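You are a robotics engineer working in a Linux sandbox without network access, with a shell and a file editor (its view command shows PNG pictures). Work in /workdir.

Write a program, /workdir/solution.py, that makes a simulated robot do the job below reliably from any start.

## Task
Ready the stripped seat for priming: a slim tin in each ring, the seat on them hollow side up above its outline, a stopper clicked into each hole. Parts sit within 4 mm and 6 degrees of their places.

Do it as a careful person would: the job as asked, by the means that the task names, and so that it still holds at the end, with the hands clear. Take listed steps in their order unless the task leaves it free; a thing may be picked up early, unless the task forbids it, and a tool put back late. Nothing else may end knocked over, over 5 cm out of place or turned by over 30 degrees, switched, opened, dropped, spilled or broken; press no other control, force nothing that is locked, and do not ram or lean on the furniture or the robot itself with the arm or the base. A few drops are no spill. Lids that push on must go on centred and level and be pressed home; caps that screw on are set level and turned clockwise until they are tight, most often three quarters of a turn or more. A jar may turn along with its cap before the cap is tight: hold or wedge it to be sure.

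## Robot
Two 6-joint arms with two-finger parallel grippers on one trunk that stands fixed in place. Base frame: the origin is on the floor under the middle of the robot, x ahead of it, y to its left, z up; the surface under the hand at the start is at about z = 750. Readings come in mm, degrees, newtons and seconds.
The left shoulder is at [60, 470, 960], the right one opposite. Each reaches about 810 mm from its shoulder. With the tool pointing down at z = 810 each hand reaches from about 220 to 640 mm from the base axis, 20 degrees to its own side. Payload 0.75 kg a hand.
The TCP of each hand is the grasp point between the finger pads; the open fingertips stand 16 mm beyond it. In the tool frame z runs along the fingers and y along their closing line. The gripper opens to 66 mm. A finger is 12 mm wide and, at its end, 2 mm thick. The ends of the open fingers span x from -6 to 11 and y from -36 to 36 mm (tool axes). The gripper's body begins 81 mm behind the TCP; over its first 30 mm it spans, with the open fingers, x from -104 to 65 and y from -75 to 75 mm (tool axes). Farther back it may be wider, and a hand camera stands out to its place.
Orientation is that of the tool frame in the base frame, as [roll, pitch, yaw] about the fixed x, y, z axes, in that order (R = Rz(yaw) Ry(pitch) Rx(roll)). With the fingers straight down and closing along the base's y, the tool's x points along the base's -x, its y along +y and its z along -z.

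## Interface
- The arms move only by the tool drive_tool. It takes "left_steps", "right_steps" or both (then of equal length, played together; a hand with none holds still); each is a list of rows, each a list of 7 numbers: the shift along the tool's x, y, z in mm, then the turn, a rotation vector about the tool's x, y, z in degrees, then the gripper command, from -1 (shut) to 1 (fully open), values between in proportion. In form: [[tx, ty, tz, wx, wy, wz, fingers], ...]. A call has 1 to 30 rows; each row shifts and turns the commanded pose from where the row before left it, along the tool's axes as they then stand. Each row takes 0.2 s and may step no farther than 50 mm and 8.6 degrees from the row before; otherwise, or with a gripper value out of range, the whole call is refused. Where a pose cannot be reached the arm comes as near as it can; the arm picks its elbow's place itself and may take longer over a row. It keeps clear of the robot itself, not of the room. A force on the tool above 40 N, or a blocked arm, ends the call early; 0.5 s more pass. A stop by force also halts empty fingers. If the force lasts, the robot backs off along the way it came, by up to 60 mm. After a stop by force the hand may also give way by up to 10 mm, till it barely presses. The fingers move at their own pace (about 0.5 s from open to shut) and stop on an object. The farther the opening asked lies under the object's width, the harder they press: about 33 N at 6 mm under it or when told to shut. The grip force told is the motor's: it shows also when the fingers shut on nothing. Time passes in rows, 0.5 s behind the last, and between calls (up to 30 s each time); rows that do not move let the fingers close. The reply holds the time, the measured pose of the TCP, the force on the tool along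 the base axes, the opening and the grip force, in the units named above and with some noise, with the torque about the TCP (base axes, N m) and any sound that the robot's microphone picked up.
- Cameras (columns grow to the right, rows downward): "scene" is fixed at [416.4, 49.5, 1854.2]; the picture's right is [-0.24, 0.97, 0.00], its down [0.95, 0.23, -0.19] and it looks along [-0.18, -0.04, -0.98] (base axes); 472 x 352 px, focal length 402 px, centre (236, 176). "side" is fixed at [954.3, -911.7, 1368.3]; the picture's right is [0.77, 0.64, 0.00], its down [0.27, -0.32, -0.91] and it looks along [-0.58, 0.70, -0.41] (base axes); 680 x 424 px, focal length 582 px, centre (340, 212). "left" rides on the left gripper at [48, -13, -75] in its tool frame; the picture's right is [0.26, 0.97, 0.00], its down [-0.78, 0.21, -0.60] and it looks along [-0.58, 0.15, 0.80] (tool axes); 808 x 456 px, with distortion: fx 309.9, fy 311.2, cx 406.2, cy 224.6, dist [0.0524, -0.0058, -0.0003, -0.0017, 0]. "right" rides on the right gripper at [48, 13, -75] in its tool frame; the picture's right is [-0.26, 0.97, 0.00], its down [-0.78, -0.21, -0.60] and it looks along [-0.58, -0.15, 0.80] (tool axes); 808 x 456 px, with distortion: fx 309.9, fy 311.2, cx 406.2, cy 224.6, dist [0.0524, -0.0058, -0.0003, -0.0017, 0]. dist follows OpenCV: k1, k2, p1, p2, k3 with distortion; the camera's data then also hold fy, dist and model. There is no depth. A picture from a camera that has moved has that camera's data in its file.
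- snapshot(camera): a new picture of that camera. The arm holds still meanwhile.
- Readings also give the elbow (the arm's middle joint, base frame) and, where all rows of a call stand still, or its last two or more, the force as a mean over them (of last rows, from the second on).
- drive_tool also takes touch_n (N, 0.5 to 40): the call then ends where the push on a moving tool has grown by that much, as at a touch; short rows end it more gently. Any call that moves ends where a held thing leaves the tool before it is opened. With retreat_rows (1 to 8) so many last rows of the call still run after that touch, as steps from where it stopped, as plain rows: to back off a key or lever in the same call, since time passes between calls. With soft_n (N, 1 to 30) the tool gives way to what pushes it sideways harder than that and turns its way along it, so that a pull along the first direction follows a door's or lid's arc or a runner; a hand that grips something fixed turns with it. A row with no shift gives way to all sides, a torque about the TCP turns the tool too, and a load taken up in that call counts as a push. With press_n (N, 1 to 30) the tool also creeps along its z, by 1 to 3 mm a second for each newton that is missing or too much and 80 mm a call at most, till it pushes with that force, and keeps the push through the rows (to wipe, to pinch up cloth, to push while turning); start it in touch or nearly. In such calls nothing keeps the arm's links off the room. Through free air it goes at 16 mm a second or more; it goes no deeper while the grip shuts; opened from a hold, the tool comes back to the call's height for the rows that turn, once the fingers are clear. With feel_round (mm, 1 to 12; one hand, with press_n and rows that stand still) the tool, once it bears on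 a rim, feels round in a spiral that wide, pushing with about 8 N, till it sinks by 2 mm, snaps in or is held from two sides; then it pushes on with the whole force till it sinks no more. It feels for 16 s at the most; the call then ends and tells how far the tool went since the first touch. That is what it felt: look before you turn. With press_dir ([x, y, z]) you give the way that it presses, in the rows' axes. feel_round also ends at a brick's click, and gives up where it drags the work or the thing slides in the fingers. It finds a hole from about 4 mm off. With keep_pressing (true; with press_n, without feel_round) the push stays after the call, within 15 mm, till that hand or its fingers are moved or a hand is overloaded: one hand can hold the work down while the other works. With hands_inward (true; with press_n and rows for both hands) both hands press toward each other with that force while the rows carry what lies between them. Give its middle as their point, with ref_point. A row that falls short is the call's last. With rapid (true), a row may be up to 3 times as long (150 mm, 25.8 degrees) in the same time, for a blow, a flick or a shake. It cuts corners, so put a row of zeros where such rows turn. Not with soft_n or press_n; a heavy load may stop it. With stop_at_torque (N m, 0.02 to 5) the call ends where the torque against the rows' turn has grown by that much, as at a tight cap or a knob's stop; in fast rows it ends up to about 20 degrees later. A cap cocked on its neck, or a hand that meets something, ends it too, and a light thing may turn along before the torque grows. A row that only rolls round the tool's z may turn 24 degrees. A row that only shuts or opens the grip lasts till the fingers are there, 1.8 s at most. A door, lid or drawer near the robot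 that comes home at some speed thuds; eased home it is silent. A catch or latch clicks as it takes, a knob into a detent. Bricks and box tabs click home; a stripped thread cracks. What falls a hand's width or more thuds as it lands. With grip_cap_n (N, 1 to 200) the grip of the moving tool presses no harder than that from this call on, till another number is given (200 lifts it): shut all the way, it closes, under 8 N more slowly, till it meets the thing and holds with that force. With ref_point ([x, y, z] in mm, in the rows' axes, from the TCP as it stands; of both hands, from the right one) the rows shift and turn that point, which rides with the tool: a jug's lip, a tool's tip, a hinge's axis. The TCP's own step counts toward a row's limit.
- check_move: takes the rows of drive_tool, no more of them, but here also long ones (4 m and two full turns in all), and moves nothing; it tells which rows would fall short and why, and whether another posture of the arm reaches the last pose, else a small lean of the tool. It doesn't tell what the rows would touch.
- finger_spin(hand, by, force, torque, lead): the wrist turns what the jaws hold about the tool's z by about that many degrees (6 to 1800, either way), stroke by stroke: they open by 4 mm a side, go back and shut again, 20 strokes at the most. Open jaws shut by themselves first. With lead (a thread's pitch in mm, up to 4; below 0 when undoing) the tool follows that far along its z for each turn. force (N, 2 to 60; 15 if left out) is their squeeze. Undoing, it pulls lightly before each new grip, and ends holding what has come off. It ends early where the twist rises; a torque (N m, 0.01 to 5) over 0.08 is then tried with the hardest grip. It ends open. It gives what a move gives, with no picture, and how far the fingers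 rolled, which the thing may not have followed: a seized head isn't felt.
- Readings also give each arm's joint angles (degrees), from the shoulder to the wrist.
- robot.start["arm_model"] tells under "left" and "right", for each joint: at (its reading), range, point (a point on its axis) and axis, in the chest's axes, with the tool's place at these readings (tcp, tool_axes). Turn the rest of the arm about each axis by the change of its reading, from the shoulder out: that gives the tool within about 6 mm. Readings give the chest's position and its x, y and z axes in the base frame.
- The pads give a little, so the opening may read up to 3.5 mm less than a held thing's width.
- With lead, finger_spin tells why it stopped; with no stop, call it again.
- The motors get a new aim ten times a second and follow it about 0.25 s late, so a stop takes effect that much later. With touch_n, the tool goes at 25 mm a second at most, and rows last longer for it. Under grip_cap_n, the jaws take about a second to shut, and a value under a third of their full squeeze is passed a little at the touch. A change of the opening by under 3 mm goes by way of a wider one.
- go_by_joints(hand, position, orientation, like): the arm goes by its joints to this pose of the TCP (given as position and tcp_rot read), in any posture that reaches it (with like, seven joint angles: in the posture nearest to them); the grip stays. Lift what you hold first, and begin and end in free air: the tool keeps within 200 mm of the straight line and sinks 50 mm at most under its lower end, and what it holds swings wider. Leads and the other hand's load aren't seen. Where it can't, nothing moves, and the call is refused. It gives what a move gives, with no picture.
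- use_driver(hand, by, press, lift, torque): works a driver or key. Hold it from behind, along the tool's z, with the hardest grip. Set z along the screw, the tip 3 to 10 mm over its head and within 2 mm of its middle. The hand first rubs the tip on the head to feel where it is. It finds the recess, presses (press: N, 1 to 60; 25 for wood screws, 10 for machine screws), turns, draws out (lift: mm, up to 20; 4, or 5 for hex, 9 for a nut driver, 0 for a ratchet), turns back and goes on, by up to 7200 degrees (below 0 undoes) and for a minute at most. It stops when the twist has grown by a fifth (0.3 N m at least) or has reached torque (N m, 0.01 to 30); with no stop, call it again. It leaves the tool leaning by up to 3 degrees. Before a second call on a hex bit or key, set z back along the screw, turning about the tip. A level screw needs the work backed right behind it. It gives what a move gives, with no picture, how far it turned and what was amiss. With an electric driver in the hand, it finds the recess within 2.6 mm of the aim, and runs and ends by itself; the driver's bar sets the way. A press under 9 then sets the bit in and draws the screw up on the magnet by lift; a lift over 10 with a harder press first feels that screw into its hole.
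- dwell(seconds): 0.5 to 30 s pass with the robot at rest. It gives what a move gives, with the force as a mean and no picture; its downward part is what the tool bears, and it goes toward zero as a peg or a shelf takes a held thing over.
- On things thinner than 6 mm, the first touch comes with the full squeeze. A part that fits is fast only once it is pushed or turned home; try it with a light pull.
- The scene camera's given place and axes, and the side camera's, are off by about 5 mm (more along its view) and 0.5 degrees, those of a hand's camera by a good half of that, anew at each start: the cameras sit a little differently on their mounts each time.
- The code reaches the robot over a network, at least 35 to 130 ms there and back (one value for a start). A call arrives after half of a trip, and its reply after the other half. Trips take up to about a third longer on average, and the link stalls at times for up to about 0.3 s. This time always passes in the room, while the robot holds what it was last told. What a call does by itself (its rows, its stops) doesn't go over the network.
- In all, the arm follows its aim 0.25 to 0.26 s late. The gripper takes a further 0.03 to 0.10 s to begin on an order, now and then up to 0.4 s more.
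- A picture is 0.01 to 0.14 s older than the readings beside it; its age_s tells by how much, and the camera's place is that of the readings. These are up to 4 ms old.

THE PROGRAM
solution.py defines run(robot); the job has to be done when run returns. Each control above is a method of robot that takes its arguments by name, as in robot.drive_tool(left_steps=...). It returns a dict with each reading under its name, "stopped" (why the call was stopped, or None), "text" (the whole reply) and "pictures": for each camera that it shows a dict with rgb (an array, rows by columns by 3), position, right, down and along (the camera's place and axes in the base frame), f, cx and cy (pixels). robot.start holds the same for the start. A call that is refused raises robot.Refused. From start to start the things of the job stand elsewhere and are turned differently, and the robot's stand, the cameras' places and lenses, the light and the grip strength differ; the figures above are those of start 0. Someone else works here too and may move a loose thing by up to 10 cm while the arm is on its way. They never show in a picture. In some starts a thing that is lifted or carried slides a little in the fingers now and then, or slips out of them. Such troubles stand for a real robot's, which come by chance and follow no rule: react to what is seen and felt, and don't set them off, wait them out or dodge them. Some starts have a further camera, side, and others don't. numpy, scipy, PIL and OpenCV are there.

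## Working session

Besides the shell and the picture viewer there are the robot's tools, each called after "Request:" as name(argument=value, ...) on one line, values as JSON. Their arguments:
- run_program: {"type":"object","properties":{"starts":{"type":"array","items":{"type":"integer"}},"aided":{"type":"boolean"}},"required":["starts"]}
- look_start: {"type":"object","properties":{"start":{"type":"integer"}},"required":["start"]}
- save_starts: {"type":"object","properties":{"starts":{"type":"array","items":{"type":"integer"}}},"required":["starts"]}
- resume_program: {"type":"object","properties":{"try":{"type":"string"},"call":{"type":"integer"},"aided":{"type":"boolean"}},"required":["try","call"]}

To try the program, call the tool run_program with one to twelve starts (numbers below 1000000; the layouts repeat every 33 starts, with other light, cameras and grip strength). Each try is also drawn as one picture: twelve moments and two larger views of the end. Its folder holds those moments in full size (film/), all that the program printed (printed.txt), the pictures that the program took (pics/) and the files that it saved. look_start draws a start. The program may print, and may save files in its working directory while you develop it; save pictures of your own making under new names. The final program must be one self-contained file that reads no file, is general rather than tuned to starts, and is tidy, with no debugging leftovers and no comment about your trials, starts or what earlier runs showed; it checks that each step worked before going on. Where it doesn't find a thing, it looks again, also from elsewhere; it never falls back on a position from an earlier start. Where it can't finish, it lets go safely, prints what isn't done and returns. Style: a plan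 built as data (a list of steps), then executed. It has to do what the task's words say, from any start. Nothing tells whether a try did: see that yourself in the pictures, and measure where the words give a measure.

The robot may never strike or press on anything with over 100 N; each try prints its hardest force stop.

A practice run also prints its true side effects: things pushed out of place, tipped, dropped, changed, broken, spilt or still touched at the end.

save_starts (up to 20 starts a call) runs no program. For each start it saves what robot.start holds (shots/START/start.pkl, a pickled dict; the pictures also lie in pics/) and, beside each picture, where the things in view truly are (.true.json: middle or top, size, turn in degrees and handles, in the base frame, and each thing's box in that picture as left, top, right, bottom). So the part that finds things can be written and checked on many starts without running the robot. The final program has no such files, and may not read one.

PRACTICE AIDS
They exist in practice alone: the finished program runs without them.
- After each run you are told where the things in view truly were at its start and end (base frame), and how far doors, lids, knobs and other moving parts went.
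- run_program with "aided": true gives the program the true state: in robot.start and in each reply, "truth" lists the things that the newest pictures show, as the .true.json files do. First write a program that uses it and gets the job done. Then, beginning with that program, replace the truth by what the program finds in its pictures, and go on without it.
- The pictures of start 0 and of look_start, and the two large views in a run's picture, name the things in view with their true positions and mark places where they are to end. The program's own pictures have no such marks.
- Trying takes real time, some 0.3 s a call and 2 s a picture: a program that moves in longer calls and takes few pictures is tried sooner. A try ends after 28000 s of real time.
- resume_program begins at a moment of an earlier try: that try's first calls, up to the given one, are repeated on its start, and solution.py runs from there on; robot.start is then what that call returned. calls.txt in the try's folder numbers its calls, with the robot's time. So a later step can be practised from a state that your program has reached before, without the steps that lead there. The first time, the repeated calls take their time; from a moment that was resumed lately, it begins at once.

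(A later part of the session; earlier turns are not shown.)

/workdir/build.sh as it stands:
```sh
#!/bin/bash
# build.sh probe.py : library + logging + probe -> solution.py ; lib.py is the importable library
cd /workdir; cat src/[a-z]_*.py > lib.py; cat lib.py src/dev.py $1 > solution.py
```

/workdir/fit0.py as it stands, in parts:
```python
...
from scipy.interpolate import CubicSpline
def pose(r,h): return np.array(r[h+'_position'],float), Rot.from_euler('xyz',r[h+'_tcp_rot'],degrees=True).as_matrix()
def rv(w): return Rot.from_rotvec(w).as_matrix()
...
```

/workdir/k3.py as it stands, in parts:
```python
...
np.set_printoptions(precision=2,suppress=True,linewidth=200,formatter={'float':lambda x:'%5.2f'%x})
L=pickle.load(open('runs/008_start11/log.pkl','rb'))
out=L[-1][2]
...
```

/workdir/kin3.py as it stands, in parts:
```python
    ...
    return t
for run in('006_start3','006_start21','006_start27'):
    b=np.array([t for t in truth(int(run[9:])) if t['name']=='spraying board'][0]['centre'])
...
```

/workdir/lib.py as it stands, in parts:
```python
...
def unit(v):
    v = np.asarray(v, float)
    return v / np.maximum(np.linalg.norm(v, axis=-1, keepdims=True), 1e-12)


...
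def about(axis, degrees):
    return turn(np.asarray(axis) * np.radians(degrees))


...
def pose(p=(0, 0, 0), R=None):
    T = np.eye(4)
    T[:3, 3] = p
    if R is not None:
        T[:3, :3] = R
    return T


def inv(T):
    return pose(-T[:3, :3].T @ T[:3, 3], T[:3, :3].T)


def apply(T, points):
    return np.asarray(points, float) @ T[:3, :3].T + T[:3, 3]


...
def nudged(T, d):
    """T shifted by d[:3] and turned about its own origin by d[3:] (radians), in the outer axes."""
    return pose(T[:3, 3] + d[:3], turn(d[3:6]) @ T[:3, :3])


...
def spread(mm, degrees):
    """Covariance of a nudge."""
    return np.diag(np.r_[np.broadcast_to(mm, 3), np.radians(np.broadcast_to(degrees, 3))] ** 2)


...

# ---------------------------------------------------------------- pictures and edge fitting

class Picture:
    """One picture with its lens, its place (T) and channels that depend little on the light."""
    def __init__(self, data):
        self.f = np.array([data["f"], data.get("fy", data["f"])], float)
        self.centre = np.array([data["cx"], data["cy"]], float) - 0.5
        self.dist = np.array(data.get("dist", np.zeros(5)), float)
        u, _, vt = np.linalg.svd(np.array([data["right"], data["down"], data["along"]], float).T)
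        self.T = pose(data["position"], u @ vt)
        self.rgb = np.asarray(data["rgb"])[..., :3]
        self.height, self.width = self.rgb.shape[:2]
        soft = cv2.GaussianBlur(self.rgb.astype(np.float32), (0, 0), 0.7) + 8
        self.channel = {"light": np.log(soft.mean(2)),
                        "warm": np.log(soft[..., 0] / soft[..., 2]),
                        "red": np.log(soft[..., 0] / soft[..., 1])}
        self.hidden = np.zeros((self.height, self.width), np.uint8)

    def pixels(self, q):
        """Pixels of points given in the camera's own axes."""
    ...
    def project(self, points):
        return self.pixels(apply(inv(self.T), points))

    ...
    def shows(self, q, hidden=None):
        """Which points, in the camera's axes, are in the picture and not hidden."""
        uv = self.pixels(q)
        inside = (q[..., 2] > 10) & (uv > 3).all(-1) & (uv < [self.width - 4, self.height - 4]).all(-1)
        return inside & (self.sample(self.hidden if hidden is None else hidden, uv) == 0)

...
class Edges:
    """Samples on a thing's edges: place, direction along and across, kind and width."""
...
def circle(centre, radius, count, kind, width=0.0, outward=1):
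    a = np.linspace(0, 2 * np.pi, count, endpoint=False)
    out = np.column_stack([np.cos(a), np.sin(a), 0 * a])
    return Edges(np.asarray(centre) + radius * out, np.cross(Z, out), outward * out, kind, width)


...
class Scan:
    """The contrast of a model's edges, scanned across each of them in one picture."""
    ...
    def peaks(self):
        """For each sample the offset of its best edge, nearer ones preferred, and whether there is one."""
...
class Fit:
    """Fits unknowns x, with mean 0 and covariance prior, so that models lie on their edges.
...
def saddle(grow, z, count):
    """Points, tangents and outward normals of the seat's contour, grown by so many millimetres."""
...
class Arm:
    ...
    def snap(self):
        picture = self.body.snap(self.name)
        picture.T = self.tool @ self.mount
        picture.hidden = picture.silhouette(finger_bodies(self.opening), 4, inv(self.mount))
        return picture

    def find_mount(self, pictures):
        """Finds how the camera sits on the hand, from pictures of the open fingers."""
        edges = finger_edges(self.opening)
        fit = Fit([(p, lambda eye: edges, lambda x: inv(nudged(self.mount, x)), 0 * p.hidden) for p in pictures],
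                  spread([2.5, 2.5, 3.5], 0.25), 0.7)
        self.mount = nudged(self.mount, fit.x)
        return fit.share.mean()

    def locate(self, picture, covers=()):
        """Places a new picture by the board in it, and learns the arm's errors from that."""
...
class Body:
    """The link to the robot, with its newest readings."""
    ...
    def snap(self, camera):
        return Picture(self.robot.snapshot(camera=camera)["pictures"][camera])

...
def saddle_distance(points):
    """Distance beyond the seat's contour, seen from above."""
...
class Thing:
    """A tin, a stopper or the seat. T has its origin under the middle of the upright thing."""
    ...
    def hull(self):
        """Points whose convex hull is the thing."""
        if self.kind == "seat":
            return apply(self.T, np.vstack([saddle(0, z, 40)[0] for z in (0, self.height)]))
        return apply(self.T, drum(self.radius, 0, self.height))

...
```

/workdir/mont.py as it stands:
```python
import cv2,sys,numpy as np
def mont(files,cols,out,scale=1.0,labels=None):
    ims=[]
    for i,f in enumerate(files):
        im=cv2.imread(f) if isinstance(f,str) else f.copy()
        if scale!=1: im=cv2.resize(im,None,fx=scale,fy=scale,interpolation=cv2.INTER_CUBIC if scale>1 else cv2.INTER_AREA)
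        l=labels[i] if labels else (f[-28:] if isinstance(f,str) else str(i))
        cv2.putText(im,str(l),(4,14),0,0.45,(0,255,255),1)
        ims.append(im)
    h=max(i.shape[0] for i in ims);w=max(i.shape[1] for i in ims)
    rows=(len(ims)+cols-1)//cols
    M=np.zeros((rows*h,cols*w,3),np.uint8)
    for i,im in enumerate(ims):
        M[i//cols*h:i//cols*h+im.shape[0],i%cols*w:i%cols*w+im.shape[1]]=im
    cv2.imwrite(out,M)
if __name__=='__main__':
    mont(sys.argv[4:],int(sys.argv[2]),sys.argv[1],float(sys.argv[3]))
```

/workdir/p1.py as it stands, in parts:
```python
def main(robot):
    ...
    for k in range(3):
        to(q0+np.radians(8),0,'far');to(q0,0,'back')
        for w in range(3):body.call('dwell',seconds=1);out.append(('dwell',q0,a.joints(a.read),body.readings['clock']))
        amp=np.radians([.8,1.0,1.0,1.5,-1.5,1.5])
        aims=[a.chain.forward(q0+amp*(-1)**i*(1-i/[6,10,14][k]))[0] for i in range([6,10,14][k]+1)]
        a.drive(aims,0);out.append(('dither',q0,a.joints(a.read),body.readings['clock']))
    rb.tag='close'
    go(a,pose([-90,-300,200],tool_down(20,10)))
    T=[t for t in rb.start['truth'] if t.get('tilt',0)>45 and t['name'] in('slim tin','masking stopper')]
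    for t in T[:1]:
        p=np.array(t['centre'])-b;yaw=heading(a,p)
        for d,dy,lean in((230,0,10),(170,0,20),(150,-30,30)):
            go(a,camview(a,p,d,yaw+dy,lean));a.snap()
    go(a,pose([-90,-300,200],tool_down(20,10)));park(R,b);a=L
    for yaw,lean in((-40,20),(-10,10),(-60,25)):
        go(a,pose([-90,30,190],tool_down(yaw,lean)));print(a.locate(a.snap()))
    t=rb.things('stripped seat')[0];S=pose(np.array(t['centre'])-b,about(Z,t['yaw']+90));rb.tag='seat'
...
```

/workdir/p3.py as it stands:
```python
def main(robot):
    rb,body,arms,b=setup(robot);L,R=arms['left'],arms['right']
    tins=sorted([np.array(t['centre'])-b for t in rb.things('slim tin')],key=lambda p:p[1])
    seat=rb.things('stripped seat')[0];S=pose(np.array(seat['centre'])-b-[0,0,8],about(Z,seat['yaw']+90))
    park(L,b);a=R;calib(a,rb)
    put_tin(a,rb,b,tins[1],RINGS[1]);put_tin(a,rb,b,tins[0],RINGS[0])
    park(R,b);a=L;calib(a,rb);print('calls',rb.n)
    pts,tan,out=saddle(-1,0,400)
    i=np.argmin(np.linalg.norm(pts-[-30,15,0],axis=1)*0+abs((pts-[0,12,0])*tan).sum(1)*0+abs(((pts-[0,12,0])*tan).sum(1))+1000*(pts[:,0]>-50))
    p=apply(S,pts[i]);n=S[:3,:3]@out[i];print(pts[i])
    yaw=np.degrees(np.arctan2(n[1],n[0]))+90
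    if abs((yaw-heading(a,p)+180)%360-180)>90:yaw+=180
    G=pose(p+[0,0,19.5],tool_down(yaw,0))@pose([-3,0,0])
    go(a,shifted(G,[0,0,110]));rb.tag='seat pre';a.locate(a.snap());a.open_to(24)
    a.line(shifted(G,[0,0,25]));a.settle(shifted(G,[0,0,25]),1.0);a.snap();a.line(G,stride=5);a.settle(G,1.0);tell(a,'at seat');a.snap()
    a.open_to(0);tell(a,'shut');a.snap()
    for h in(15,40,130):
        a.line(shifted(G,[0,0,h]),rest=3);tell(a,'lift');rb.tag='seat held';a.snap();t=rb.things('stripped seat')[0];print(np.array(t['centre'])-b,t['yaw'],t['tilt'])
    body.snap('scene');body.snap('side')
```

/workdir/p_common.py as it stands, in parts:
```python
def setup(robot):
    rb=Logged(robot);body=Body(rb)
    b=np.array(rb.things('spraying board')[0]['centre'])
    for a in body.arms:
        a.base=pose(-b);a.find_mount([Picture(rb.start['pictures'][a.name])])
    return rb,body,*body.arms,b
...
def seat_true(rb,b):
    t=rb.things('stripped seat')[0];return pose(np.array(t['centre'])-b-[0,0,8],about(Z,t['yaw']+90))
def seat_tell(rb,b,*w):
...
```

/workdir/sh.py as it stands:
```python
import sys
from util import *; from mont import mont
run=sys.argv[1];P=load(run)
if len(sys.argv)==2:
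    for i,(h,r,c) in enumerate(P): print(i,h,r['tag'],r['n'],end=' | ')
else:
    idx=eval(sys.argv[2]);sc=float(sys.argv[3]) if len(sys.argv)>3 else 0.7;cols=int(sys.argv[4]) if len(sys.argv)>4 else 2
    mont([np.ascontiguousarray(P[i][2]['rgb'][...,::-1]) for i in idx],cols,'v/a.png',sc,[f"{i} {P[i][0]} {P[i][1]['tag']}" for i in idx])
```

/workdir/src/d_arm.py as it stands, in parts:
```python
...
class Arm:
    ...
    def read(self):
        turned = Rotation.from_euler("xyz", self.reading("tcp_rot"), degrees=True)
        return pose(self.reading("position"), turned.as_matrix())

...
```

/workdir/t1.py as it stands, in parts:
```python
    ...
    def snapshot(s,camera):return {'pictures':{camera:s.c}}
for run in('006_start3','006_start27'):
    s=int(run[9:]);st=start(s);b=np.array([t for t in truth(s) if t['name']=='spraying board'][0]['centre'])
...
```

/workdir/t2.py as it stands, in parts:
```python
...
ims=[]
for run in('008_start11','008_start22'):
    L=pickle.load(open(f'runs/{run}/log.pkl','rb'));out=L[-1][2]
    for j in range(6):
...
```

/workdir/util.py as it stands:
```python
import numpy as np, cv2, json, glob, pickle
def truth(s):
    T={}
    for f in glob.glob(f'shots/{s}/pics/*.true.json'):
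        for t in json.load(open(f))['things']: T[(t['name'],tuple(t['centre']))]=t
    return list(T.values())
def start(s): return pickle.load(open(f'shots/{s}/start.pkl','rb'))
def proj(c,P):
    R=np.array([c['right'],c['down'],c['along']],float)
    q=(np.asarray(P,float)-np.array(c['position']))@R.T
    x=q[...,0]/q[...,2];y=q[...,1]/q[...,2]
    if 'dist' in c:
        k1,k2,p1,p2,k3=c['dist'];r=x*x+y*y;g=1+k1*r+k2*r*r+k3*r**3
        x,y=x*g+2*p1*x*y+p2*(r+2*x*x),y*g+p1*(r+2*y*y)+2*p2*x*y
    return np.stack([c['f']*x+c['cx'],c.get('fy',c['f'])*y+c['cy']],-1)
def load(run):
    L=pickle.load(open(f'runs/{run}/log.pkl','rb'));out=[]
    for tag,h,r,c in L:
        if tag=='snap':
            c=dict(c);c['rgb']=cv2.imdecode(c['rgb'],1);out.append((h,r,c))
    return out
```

View /workdir/v/a.png

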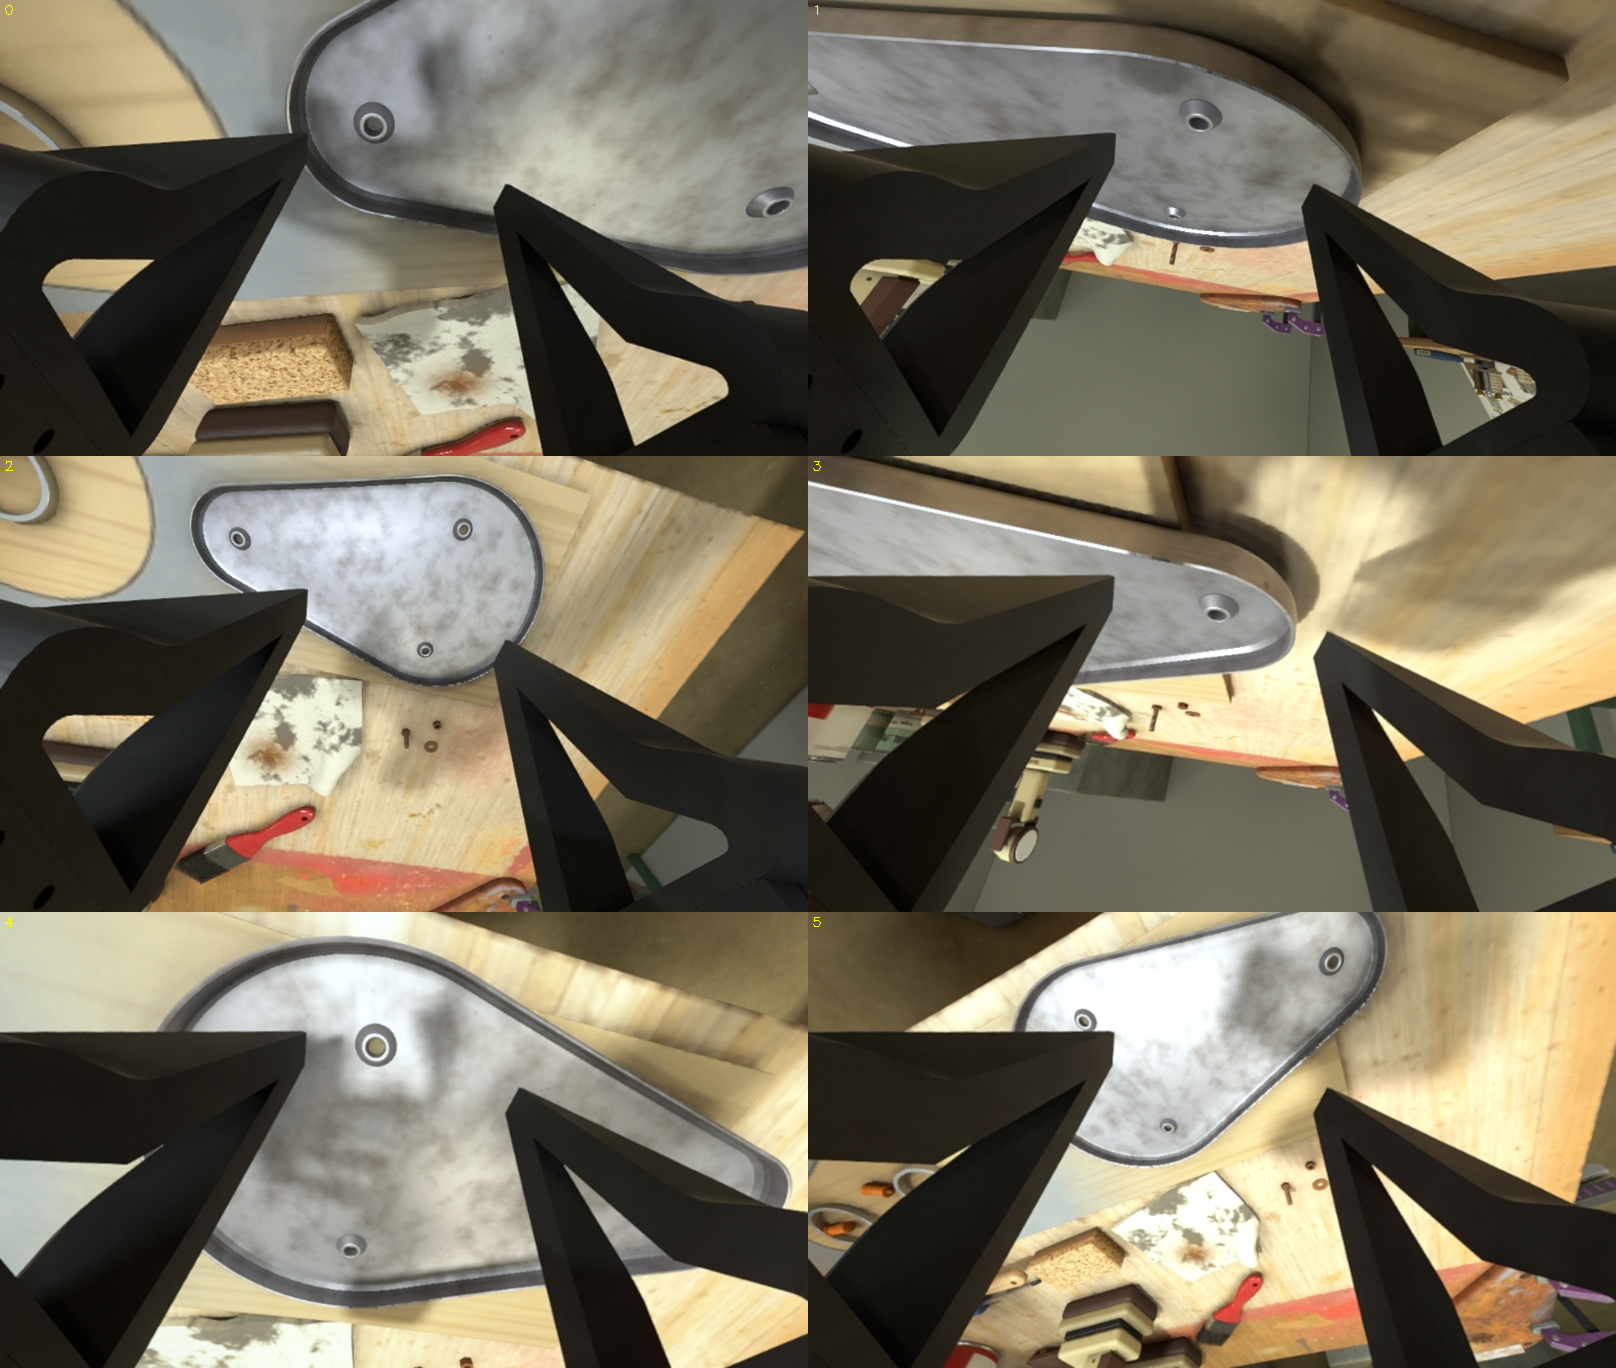

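```bash
cd /workdir && cat > rp.py <<'E'
from lib import *
import pickle
from mont import mont
np.set_printoptions(precision=2,suppress=True,linewidth=200)
def dg(d): return np.r_[d[:3],np.degrees(d[3:])]
class Fake:
    def __init__(s,L):
        s.start=dict(L[0][2]);s.start['pictures']={}
        for e in L:
            if e[0]=='snap' and e[1] not in s.start['pictures']: s.start['pictures'][e[1]]=(e[2],dec(e[3]))
        first=s.start['pictures'];s.start['pictures']={}
        for h in('left','right'):
            r,c=first.get(h) or first.get('left') or first['right'];hh=h if h in first else [k for k in first if k in('left','right')][0]
            rd=lambda r,h:pose(r[h+'_position'],Rotation.from_euler('xyz',r[h+'_tcp_rot'],degrees=True).as_matrix())
            T=rd(s.start,h)@inv(rd(r,hh))@Picture(c).T
            s.start['pictures'][h]={**c,'position':T[:3,3],'right':T[:3,0],'down':T[:3,1],'along':T[:3,2]}
    def snapshot(s,camera): return {'pictures':{camera:s.c}}
def dec(c):
    c=dict(c);c['rgb']=cv2.imdecode(c['rgb'],1);return c
def true_things(r,b):
    out=[]
    for t in r.get('truth') or []:
        k={'slim tin':'tin','masking stopper':'stopper','stripped seat':'seat'}.get(t['name'])
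        if k:
            h=Thing.SIZES[k][1];th=Thing(k,pose(np.array(t['centre'])-b-[0,0,h/2],about(Z,t['yaw']+90) if k=='seat' else None));th.t=t;out.append(th)
    return out
def replay(run,skip=lambda r:False):
    L=pickle.load(open(f'runs/{run}/log.pkl','rb'));f=Fake(L);body=Body(f)
    b=np.array([t for t in L[0][2]['truth'] if t['name']=='spraying board'][0]['centre']);out=[];done=set()
    for a in body.arms:a.base=pose(-b)
    for e in L:
        if e[0]!='snap' or e[1] not in('left','right') or skip(e[2]):continue
        a=body.arms[e[1]=='right'];body.readings.update(e[2]);f.c=dec(e[3])
        if a.name not in done: a.find_mount([a.snap()]);done.add(a.name)
        p=a.snap();p.things=true_things(e[2],b);p.ok=a.locate(p,[t.hull() for t in p.things]);p.tag=e[2]['tag'];p.tool=a.tool;p.mount=a.mount;p.r=e[2];p.name=a.name;p.run=run;p.b=b;out.append(p)
    return out
def draw(p,items,k=1,crop=None):
    im=cv2.resize(np.ascontiguousarray(p.rgb[...,::-1]),None,fx=k,fy=k,interpolation=cv2.INTER_CUBIC)
    for pts,col in items:
        q=apply(inv(p.T),pts);u=(p.pixels(q)[q[:,2]>5]+0.5)*k-0.5
        for v in u:
            if abs(v).max()<1e4:cv2.circle(im,tuple(np.rint(v*4).astype(int)),4 if k>1.5 else 2,col,-1,cv2.LINE_AA,2)
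    if crop is not None:
        c,w,h=crop;u=p.project(np.array(c,float))*k;im=cv2.getRectSubPix(im,(w,h),(float(u[0]),float(u[1])))
    return im
def ba(model,params,sd,views,prior,rounds=(3.5,2.5,2,2),hid=None):
    """views: list of [picture, T(object in board)] ; model(params,eye)->(Edges,visible)"""
    from scipy.optimize import least_squares
    p0=np.array(params,float);params=p0.copy();X_=np.zeros((len(views),6));ps=np.sqrt(np.diag(prior))
    for reach in rounds:
        obs=[]
        for (p,T),x in zip(views,X_):
            V=inv(p.T)@nudged(T,x);eye=inv(V)[:3,3];e,vis=model(params,eye);idx=np.flatnonzero(vis&p.shows(apply(V,e.points)))
            s=Scan(p,e[idx],V,None,reach,0.25);w,seen=s.peaks();obs.append((eye,idx[seen],(s.uv+s.normal*w[:,None])[seen],s.normal[seen],len(idx)))
        def res(v,split=False):
            out=[];pr=v[:len(p0)]
            for (p,T),x,(eye,idx,uv,n,_) in zip(views,v[len(p0):].reshape(-1,6),obs):
                out.append(((p.project(apply(nudged(T,x*ps),model(pr,eye)[0].points[idx]))-uv)*n).sum(1))
            if split:return out
            return np.concatenate(out+[0.5*(pr-p0)/sd,0.3*v[len(p0):]])
        v=np.r_[params,(X_/ps).ravel()]
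        for it in range(4):
            r=res(v);J=np.zeros((len(r),len(v)));n=len(p0);cuts=np.cumsum([0]+[len(o[1]) for o in obs])
            for j in range(n):d=0*v;d[j]=1e-3;J[:,j]=(res(v+d)-r)/1e-3
            for j in range(6):
                d=0*v;d[n+j::6]=1e-3;c=(res(v+d)-r)/1e-3
                for i in range(len(views)):J[cuts[i]:cuts[i+1],n+6*i+j]=c[cuts[i]:cuts[i+1]];J[cuts[-1]+n+6*i+j,n+6*i+j]=0.3
            w=np.ones(len(r));w[:cuts[-1]]=1/(1+(r[:cuts[-1]]/0.5)**2);H=J.T@(J*w[:,None]);v=v-np.linalg.solve(H,J.T@(w*r))
        params,X_=v[:n],v[n:].reshape(-1,6)*ps;R=res(v,True)
        print('params',params,'rms',np.median(abs(np.concatenate(R))).round(2),'inl',round(sum((abs(r)<1).sum() for r in R)/sum(o[4] for o in obs),2))
    print('sd    ',np.sqrt(np.diag(np.linalg.inv(H)))[:n]*0.7)
    return params,[nudged(T,x) for (p,T),x in zip(views,X_)]
E
cat > ba_seat.py <<'E'
from rp import *
import lib
V=[]
for run in('008_start11','008_start22','006_start3','006_start21','006_start27','012_start10'):
    for p in replay(run,lambda r:r['tag'].startswith('j')):
        s=[t for t in p.things if t.kind=='seat']
        if s and p.tag in('seat','drag'):V.append([p,s[0].T])
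pickle.dump(V,open('v/seatviews.pkl','wb'));print(len(V))
E
python ba_seat.py; cat > ba_seat2.py <<'E'
from rp import *
import lib
V=pickle.load(open('v/seatviews.pkl','rb'))
def model(P,eye):
    ry,rr,nr,g1,z1,z2,rb,rt,rh,h0,hx,hy,H=P
    lib.SADDLE=((ry,rr),(-154+nr,nr));lib.SADDLE=((154-rr,rr),(-154+nr,nr))
    p,t,o=saddle(0,H,120);E=Edges(p,t,o,'any');vis=[np.ones(120,bool)]
    p,t,o=saddle(-g1,z1,120);E+=Edges(p,t,-o,'brighter');d=eye-p;vis.append((d*o).sum(1)*(H-z1)/d[:,2]<g1-2)
    for c in([0,h0,0],[-hx,hy,0],[hx,hy,0]):
        e=circle(np.array(c)+z1*Z,rb,20,'brighter');d=unit(eye-e.points);E+=e;over=saddle_distance(e.points+d*((H-z1)/d[:,2])[:,None])<-3
        vis.append(over&((d*e.across).sum(1)*(z2-z1)+d[:,2]*(rb-rt)>0.5))
        E+=circle(np.array(c)+z2*Z,rt,16,'brighter',outward=-1);vis.append(np.full(16,over.all()))
        E+=circle(np.array(c)+z2*Z,rh,12,'brighter');vis.append(np.full(12,over.all()))
    return E,np.concatenate(vis)
P=[60,94,40,5,3,8,7.5,4.6,3.3,-116,60,62,16]
W=[]
for p,T in V:
    def m(eye):e,v=model(P,eye);return e[v]
    f=Fit([(p,m,lambda x:inv(p.T)@nudged(T,x),None)],spread(2.5,[.7,.7,1]));print(p.run,p.ok,f.found,f.share,dg(f.x))
    if f.found[0]>50:W.append([p,nudged(T,f.x)])
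P,Ts=ba(model,P,np.array([1,3,3,2,2,3,1,1,1,5,5,5,.3]),W,spread(1,.3),(5,3.5,2.5,2,2))
ims=[]
for (p,_),T in list(zip(W,Ts))[:12:3]:
    e,v=model(P,apply(inv(T),p.T[:3,3]));ims.append(draw(p,[(apply(T,e.points[v]),(0,0,255))],2)[:560,200:1500])
mont(ims,2,'v/a.png',0.7)
E
python ba_seat2.py
```

```text
Traceback (most recent call last):
  File "/workdir/ba_seat.py", line 8, in <module>
    pickle.dump(V,open('v/seatviews.pkl','wb'));print(len(V))
    ~~~~~~~~~~~^^^^^^^^^^^^^^^^^^^^^^^^^^^^^^^^
AttributeError: Can't get local object 'Arm.locate.<locals>.<lambda>'
Traceback (most recent call last):
  File "/workdir/ba_seat2.py", line 3, in <module>
    V=pickle.load(open('v/seatviews.pkl','rb'))
EOFError: Ran out of input
```

```bash
cd /workdir && sed -i '/picture.fit = fit/d' src/d_arm.py && ./build.sh p.py && python ba_seat.py && python ba_seat2.py
```

```text
48
008_start11 False [57] [0.35] [-1.67 -2.89 -2.    1.15 -0.46  1.38]
008_start11 False [58] [0.35] [ 4.57 -2.98 -3.26  0.65 -0.14 -0.07]
008_start11 False [54] [0.45] [-0.77 -0.04  0.96 -0.45 -1.06  0.87]
008_start11 False [93] [0.52] [-1.69  2.54  0.94  0.25 -1.29 -0.02]
008_start11 True [185] [0.53] [ 0.04 -0.33  3.07  0.07  1.87 -0.29]
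008_start11 False [128] [0.54] [ 2.3   0.31 -2.69 -0.03  0.15 -0.03]
008_start22 False [41] [0.37] [ 2.91 -0.85 -0.55 -0.23 -0.12  0.57]
008_start22 False [46] [0.4] [ 3.57 -0.21  4.12 -0.76 -0.14  0.49]
008_start22 False [97] [0.41] [ 1.37  0.04  0.17 -0.52  0.75  0.31]
008_start22 False [48] [0.48] [-2.42  3.94  0.98  0.23 -0.65  0.18]
008_start22 False [165] [0.53] [ 1.52 -1.42  4.07  0.17  0.94  0.52]
008_start22 False [152] [0.49] [ 1.1   0.16  3.59 -0.18  1.28  0.71]
006_start3 False [76] [0.55] [ 0.93  1.49 -0.47  0.02  0.14  0.13]
006_start3 False [8] [1.] [-0.04 -0.01 -0.1   0.02 -0.   -0.02]
006_start3 False [8] [1.] [-0.1  -0.03 -0.22  0.03 -0.02 -0.02]
006_start3 False [18] [0.72] [-0.    0.04 -0.01 -0.05 -0.01  0.05]
006_start3 False [0] [0.] [0. 0. 0. 0. 0. 0.]
006_start3 False [36] [0.51] [0.47 1.22 0.71 0.4  0.18 0.74]
006_start3 False [31] [0.52] [ 0.04  1.08  1.13 -0.03 -0.24 -0.37]
006_start3 False [84] [0.52] [0.69 2.05 0.69 0.16 0.24 0.63]
006_start21 False [137] [0.51] [-0.07  2.43 -0.47 -1.58  1.54 -0.6 ]
006_start21 False [84] [0.55] [-0.08  2.33 -1.88 -0.01  0.7   0.1 ]
006_start21 False [104] [0.51] [-0.29  2.21  2.99  0.05 -0.85 -0.23]
006_start21 False [73] [0.37] [-0.32  1.86 -2.8  -0.08 -0.3   0.2 ]
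006_start21 True [97] [0.49] [-0.61  3.12 -1.33  0.05  0.6  -0.12]
006_start21 False [138] [0.6] [-0.19  2.81 -1.84 -0.07  1.29 -0.29]
006_start21 False [115] [0.56] [-0.31  2.22 -2.5   0.08  0.7  -0.12]
006_start21 False [75] [0.51] [ 0.56  0.78 -2.07  0.04  0.47  0.39]
006_start27 False [64] [0.51] [ 0.26  0.81  1.66 -1.68 -0.47 -0.39]
006_start27 False [96] [0.58] [-0.39  1.47 -2.45  0.02  0.98  0.41]
006_start27 False [52] [0.5] [ 1.02  1.7  -3.18 -0.18  0.49  0.73]
006_start27 False [76] [0.63] [ 2.01  1.01  0.51 -1.68 -0.39  0.58]
006_start27 False [37] [0.51] [ 0.35  0.45 -1.83 -0.26  0.43  0.97]
006_start27 False [77] [0.48] [ 2.6   0.19 -0.78 -1.55 -0.41  0.61]
006_start27 False [66] [0.59] [-1.09  1.61 -0.38 -0.54  0.66 -0.81]
006_start27 False [82] [0.47] [ 0.94  0.91 -2.01 -0.44  0.23 -0.22]
012_start10 False [20] [0.29] [-0.18  0.78 -3.48 -0.43 -0.03  0.04]
012_start10 False [20] [0.29] [-1.69  0.15 -0.68  0.03  0.36  0.11]
012_start10 False [17] [0.25] [-0.98  1.47 -1.97 -0.12  0.33 -0.05]
012_start10 False [17] [0.25] [-1.62  1.35 -0.75  0.16  0.09 -0.24]
012_start10 False [14] [0.37] [-1.03 -2.14  3.71  0.32  0.03 -0.35]
012_start10 False [14] [0.54] [-2.36  1.4   3.07  0.08 -0.25  0.46]
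012_start10 False [14] [0.48] [-1.11 -1.03  3.83  0.58 -0.05  0.38]
012_start10 False [19] [0.63] [-2.06  0.58  1.93 -0.34 -0.56  0.11]
012_start10 False [16] [0.46] [ 2.61 -0.83 -1.41 -0.14  0.42  0.08]
012_start10 False [20] [0.51] [ 2.76 -0.83 -1.69 -0.13  0.63  0.23]
012_start10 False [19] [0.47] [ 3.57 -0.44 -1.45 -0.28  0.42  0.4 ]
012_start10 False [19] [0.47] [ 2.74  0.06 -1.14 -0.39  0.11  0.55]
params [  60.     93.85   39.28    4.23    3.37    7.75    8.19    5.33    3.44 -118.4    58.79   62.15   15.84] rms 0.39 inl 0.58
params [  60.     93.98   39.43    4.2     3.54    7.52    8.64    5.68    3.67 -119.87   58.15   62.07   15.7 ] rms 0.29 inl 0.67
params [  60.     94.25   39.98    4.25    3.44    7.32    8.73    5.72    3.72 -120.87   58.19   61.84   15.54] rms 0.26 inl 0.69
params [  60.     94.35   40.26    4.28    3.39    7.23    8.73    5.72    3.73 -121.2    58.21   61.7    15.48] rms 0.25 inl 0.7
params [  60.     94.32   40.31    4.27    3.39    7.23    8.74    5.72    3.73 -121.24   58.16   61.73   15.49] rms 0.24 inl 0.71
sd     [1.4  0.06 0.09 0.03 0.32 0.31 0.02 0.02 0.03 0.1  0.05 0.08 0.31]
```

View /workdir/v/a.png

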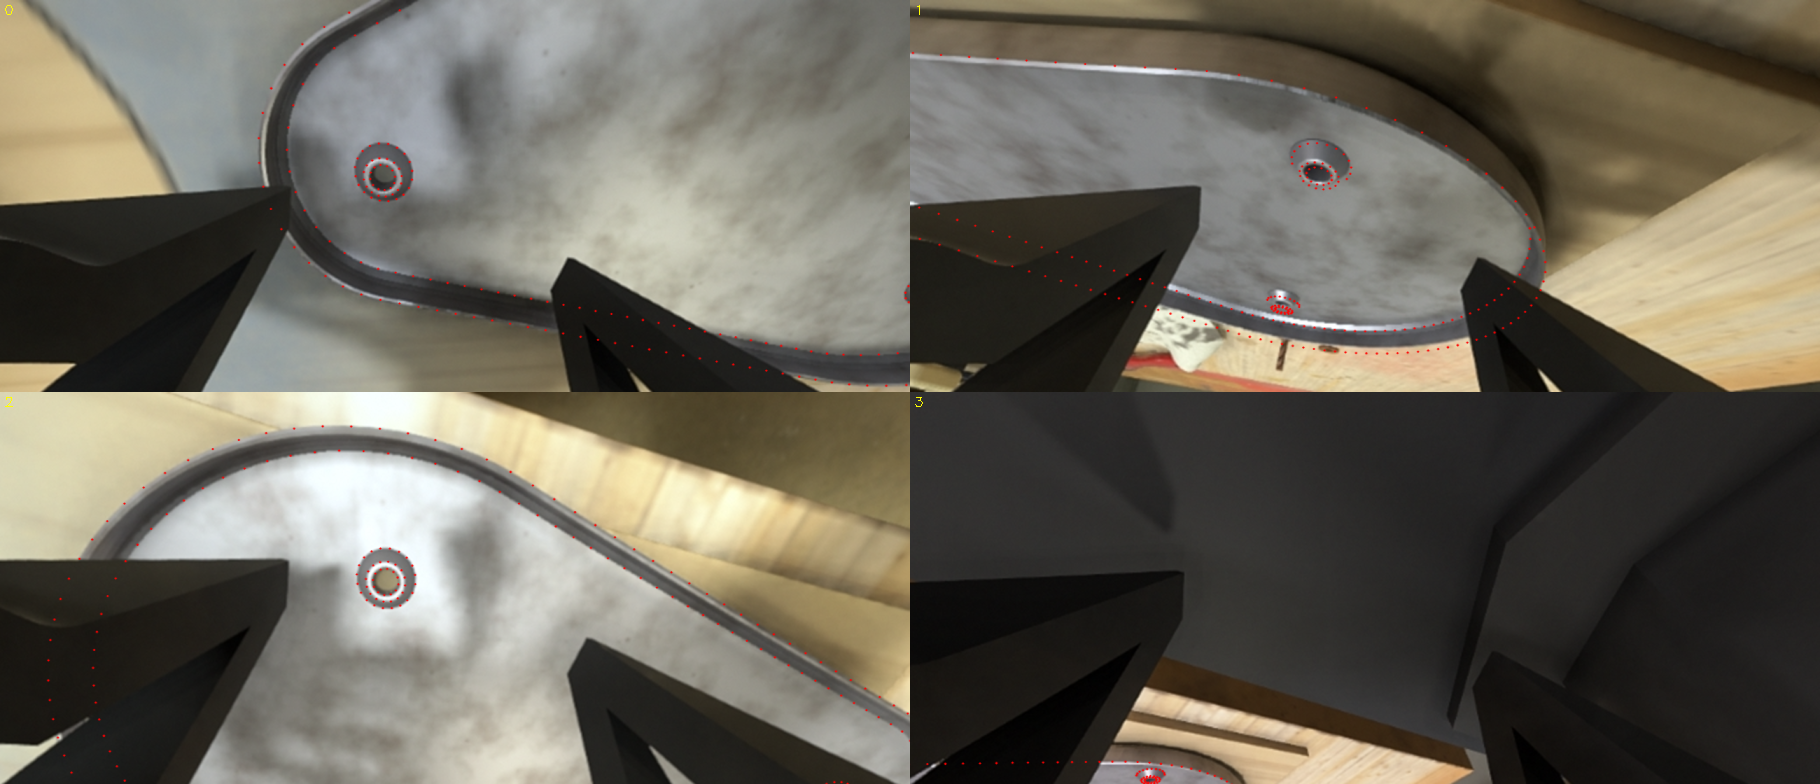

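```bash
cd /workdir && python - <<'E'
s=open('ba_seat2.py').read()
s=s.replace("P=[60,94,40,5,3,8,7.5,4.6,3.3,-116,60,62,16]","P=[60,94.3,40.3,4.3,3.2,7.2,8.75,5.7,3.7,-121.2,58.2,61.7,16]").replace(";print(p.run,p.ok,f.found,f.share,dg(f.x))","").replace("if f.found[0]>50:","if f.found[0]>50 and f.share[0]>.6:")
s=s.replace("    return E,np.concatenate(vis)","    p,t,o=saddle(0,0,120);E+=Edges(p,t,o,'any');d=unit(eye-p);vis.append((d*o).sum(1)>0.3)\n    return E,np.concatenate(vis)").replace("1,1,1,5,5,5,.3]","1,1,1,5,5,5,.05]").replace("mont(ims,2","print(len(W));mont(ims,2").replace("[:12:3]","[1:12:3]")
open('ba_seat2.py','w').write(s)
E
python ba_seat2.py; python sh.py 005_start0 2>/dev/null | head -c 600; ls runs/005_start0 runs/005_start0/pics | head -40; python - <<'E'
import os;os.chdir('/workdir')
from rp import *
ims=[]
for run in('008_start22','006_start3','006_start21','006_start27','010_start0'):
    C=[]
    for p in replay(run,lambda r:r['tag'].startswith('j')):
        for t in p.things:
            if t.kind=='stopper':
                q=apply(inv(p.T),t.middle)
                if p.shows(q[None])[0]:C.append((q[2],len(C),p,t))
    for d,_,p,t in sorted(C)[:4]:ims.append(draw(p,[],4,(t.middle,320,320)))
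mont(ims,5,'v/b.png',1)
E
```

```text
params [  60.     94.2    40.29    4.23    3.79    7.69    8.77    5.68    3.79 -121.55   57.96   61.74   15.95] rms 0.27 inl 0.75
params [  60.     94.22   40.32    4.25    3.86    7.73    8.77    5.67    3.81 -121.57   57.96   61.75   15.96] rms 0.24 inl 0.76
params [  60.     94.23   40.37    4.27    3.84    7.73    8.78    5.68    3.81 -121.53   57.96   61.73   15.97] rms 0.22 inl 0.77
params [  60.     94.23   40.38    4.28    3.84    7.72    8.78    5.68    3.82 -121.53   57.96   61.72   15.97] rms 0.22 inl 0.77
params [  60.     94.22   40.38    4.28    3.83    7.72    8.77    5.68    3.81 -121.53   57.95   61.73   15.98] rms 0.22 inl 0.77
sd     [1.4  0.06 0.08 0.03 0.09 0.09 0.02 0.02 0.02 0.07 0.05 0.08 0.07]
24
runs/005_start0:
calls.txt
film
film.png
log.pkl
pics
printed.txt
solution.py

runs/005_start0/pics:
000_left.json
000_left.png
000_right.json
000_right.png
000_scene.json
000_scene.png
000_side.json
000_side.png
004_right.json
004_right.png
018_right.json
018_right.png
020_right.json
020_right.png
023_right.json
023_right.png
026_right.json
026_right.png
029_right.json
029_right.png
031_right.json
031_right.png
035_left.json
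035_left.png
037_left.json
037_left.png
039_left.json
039_left.png
042_left.json
042_left.png
```

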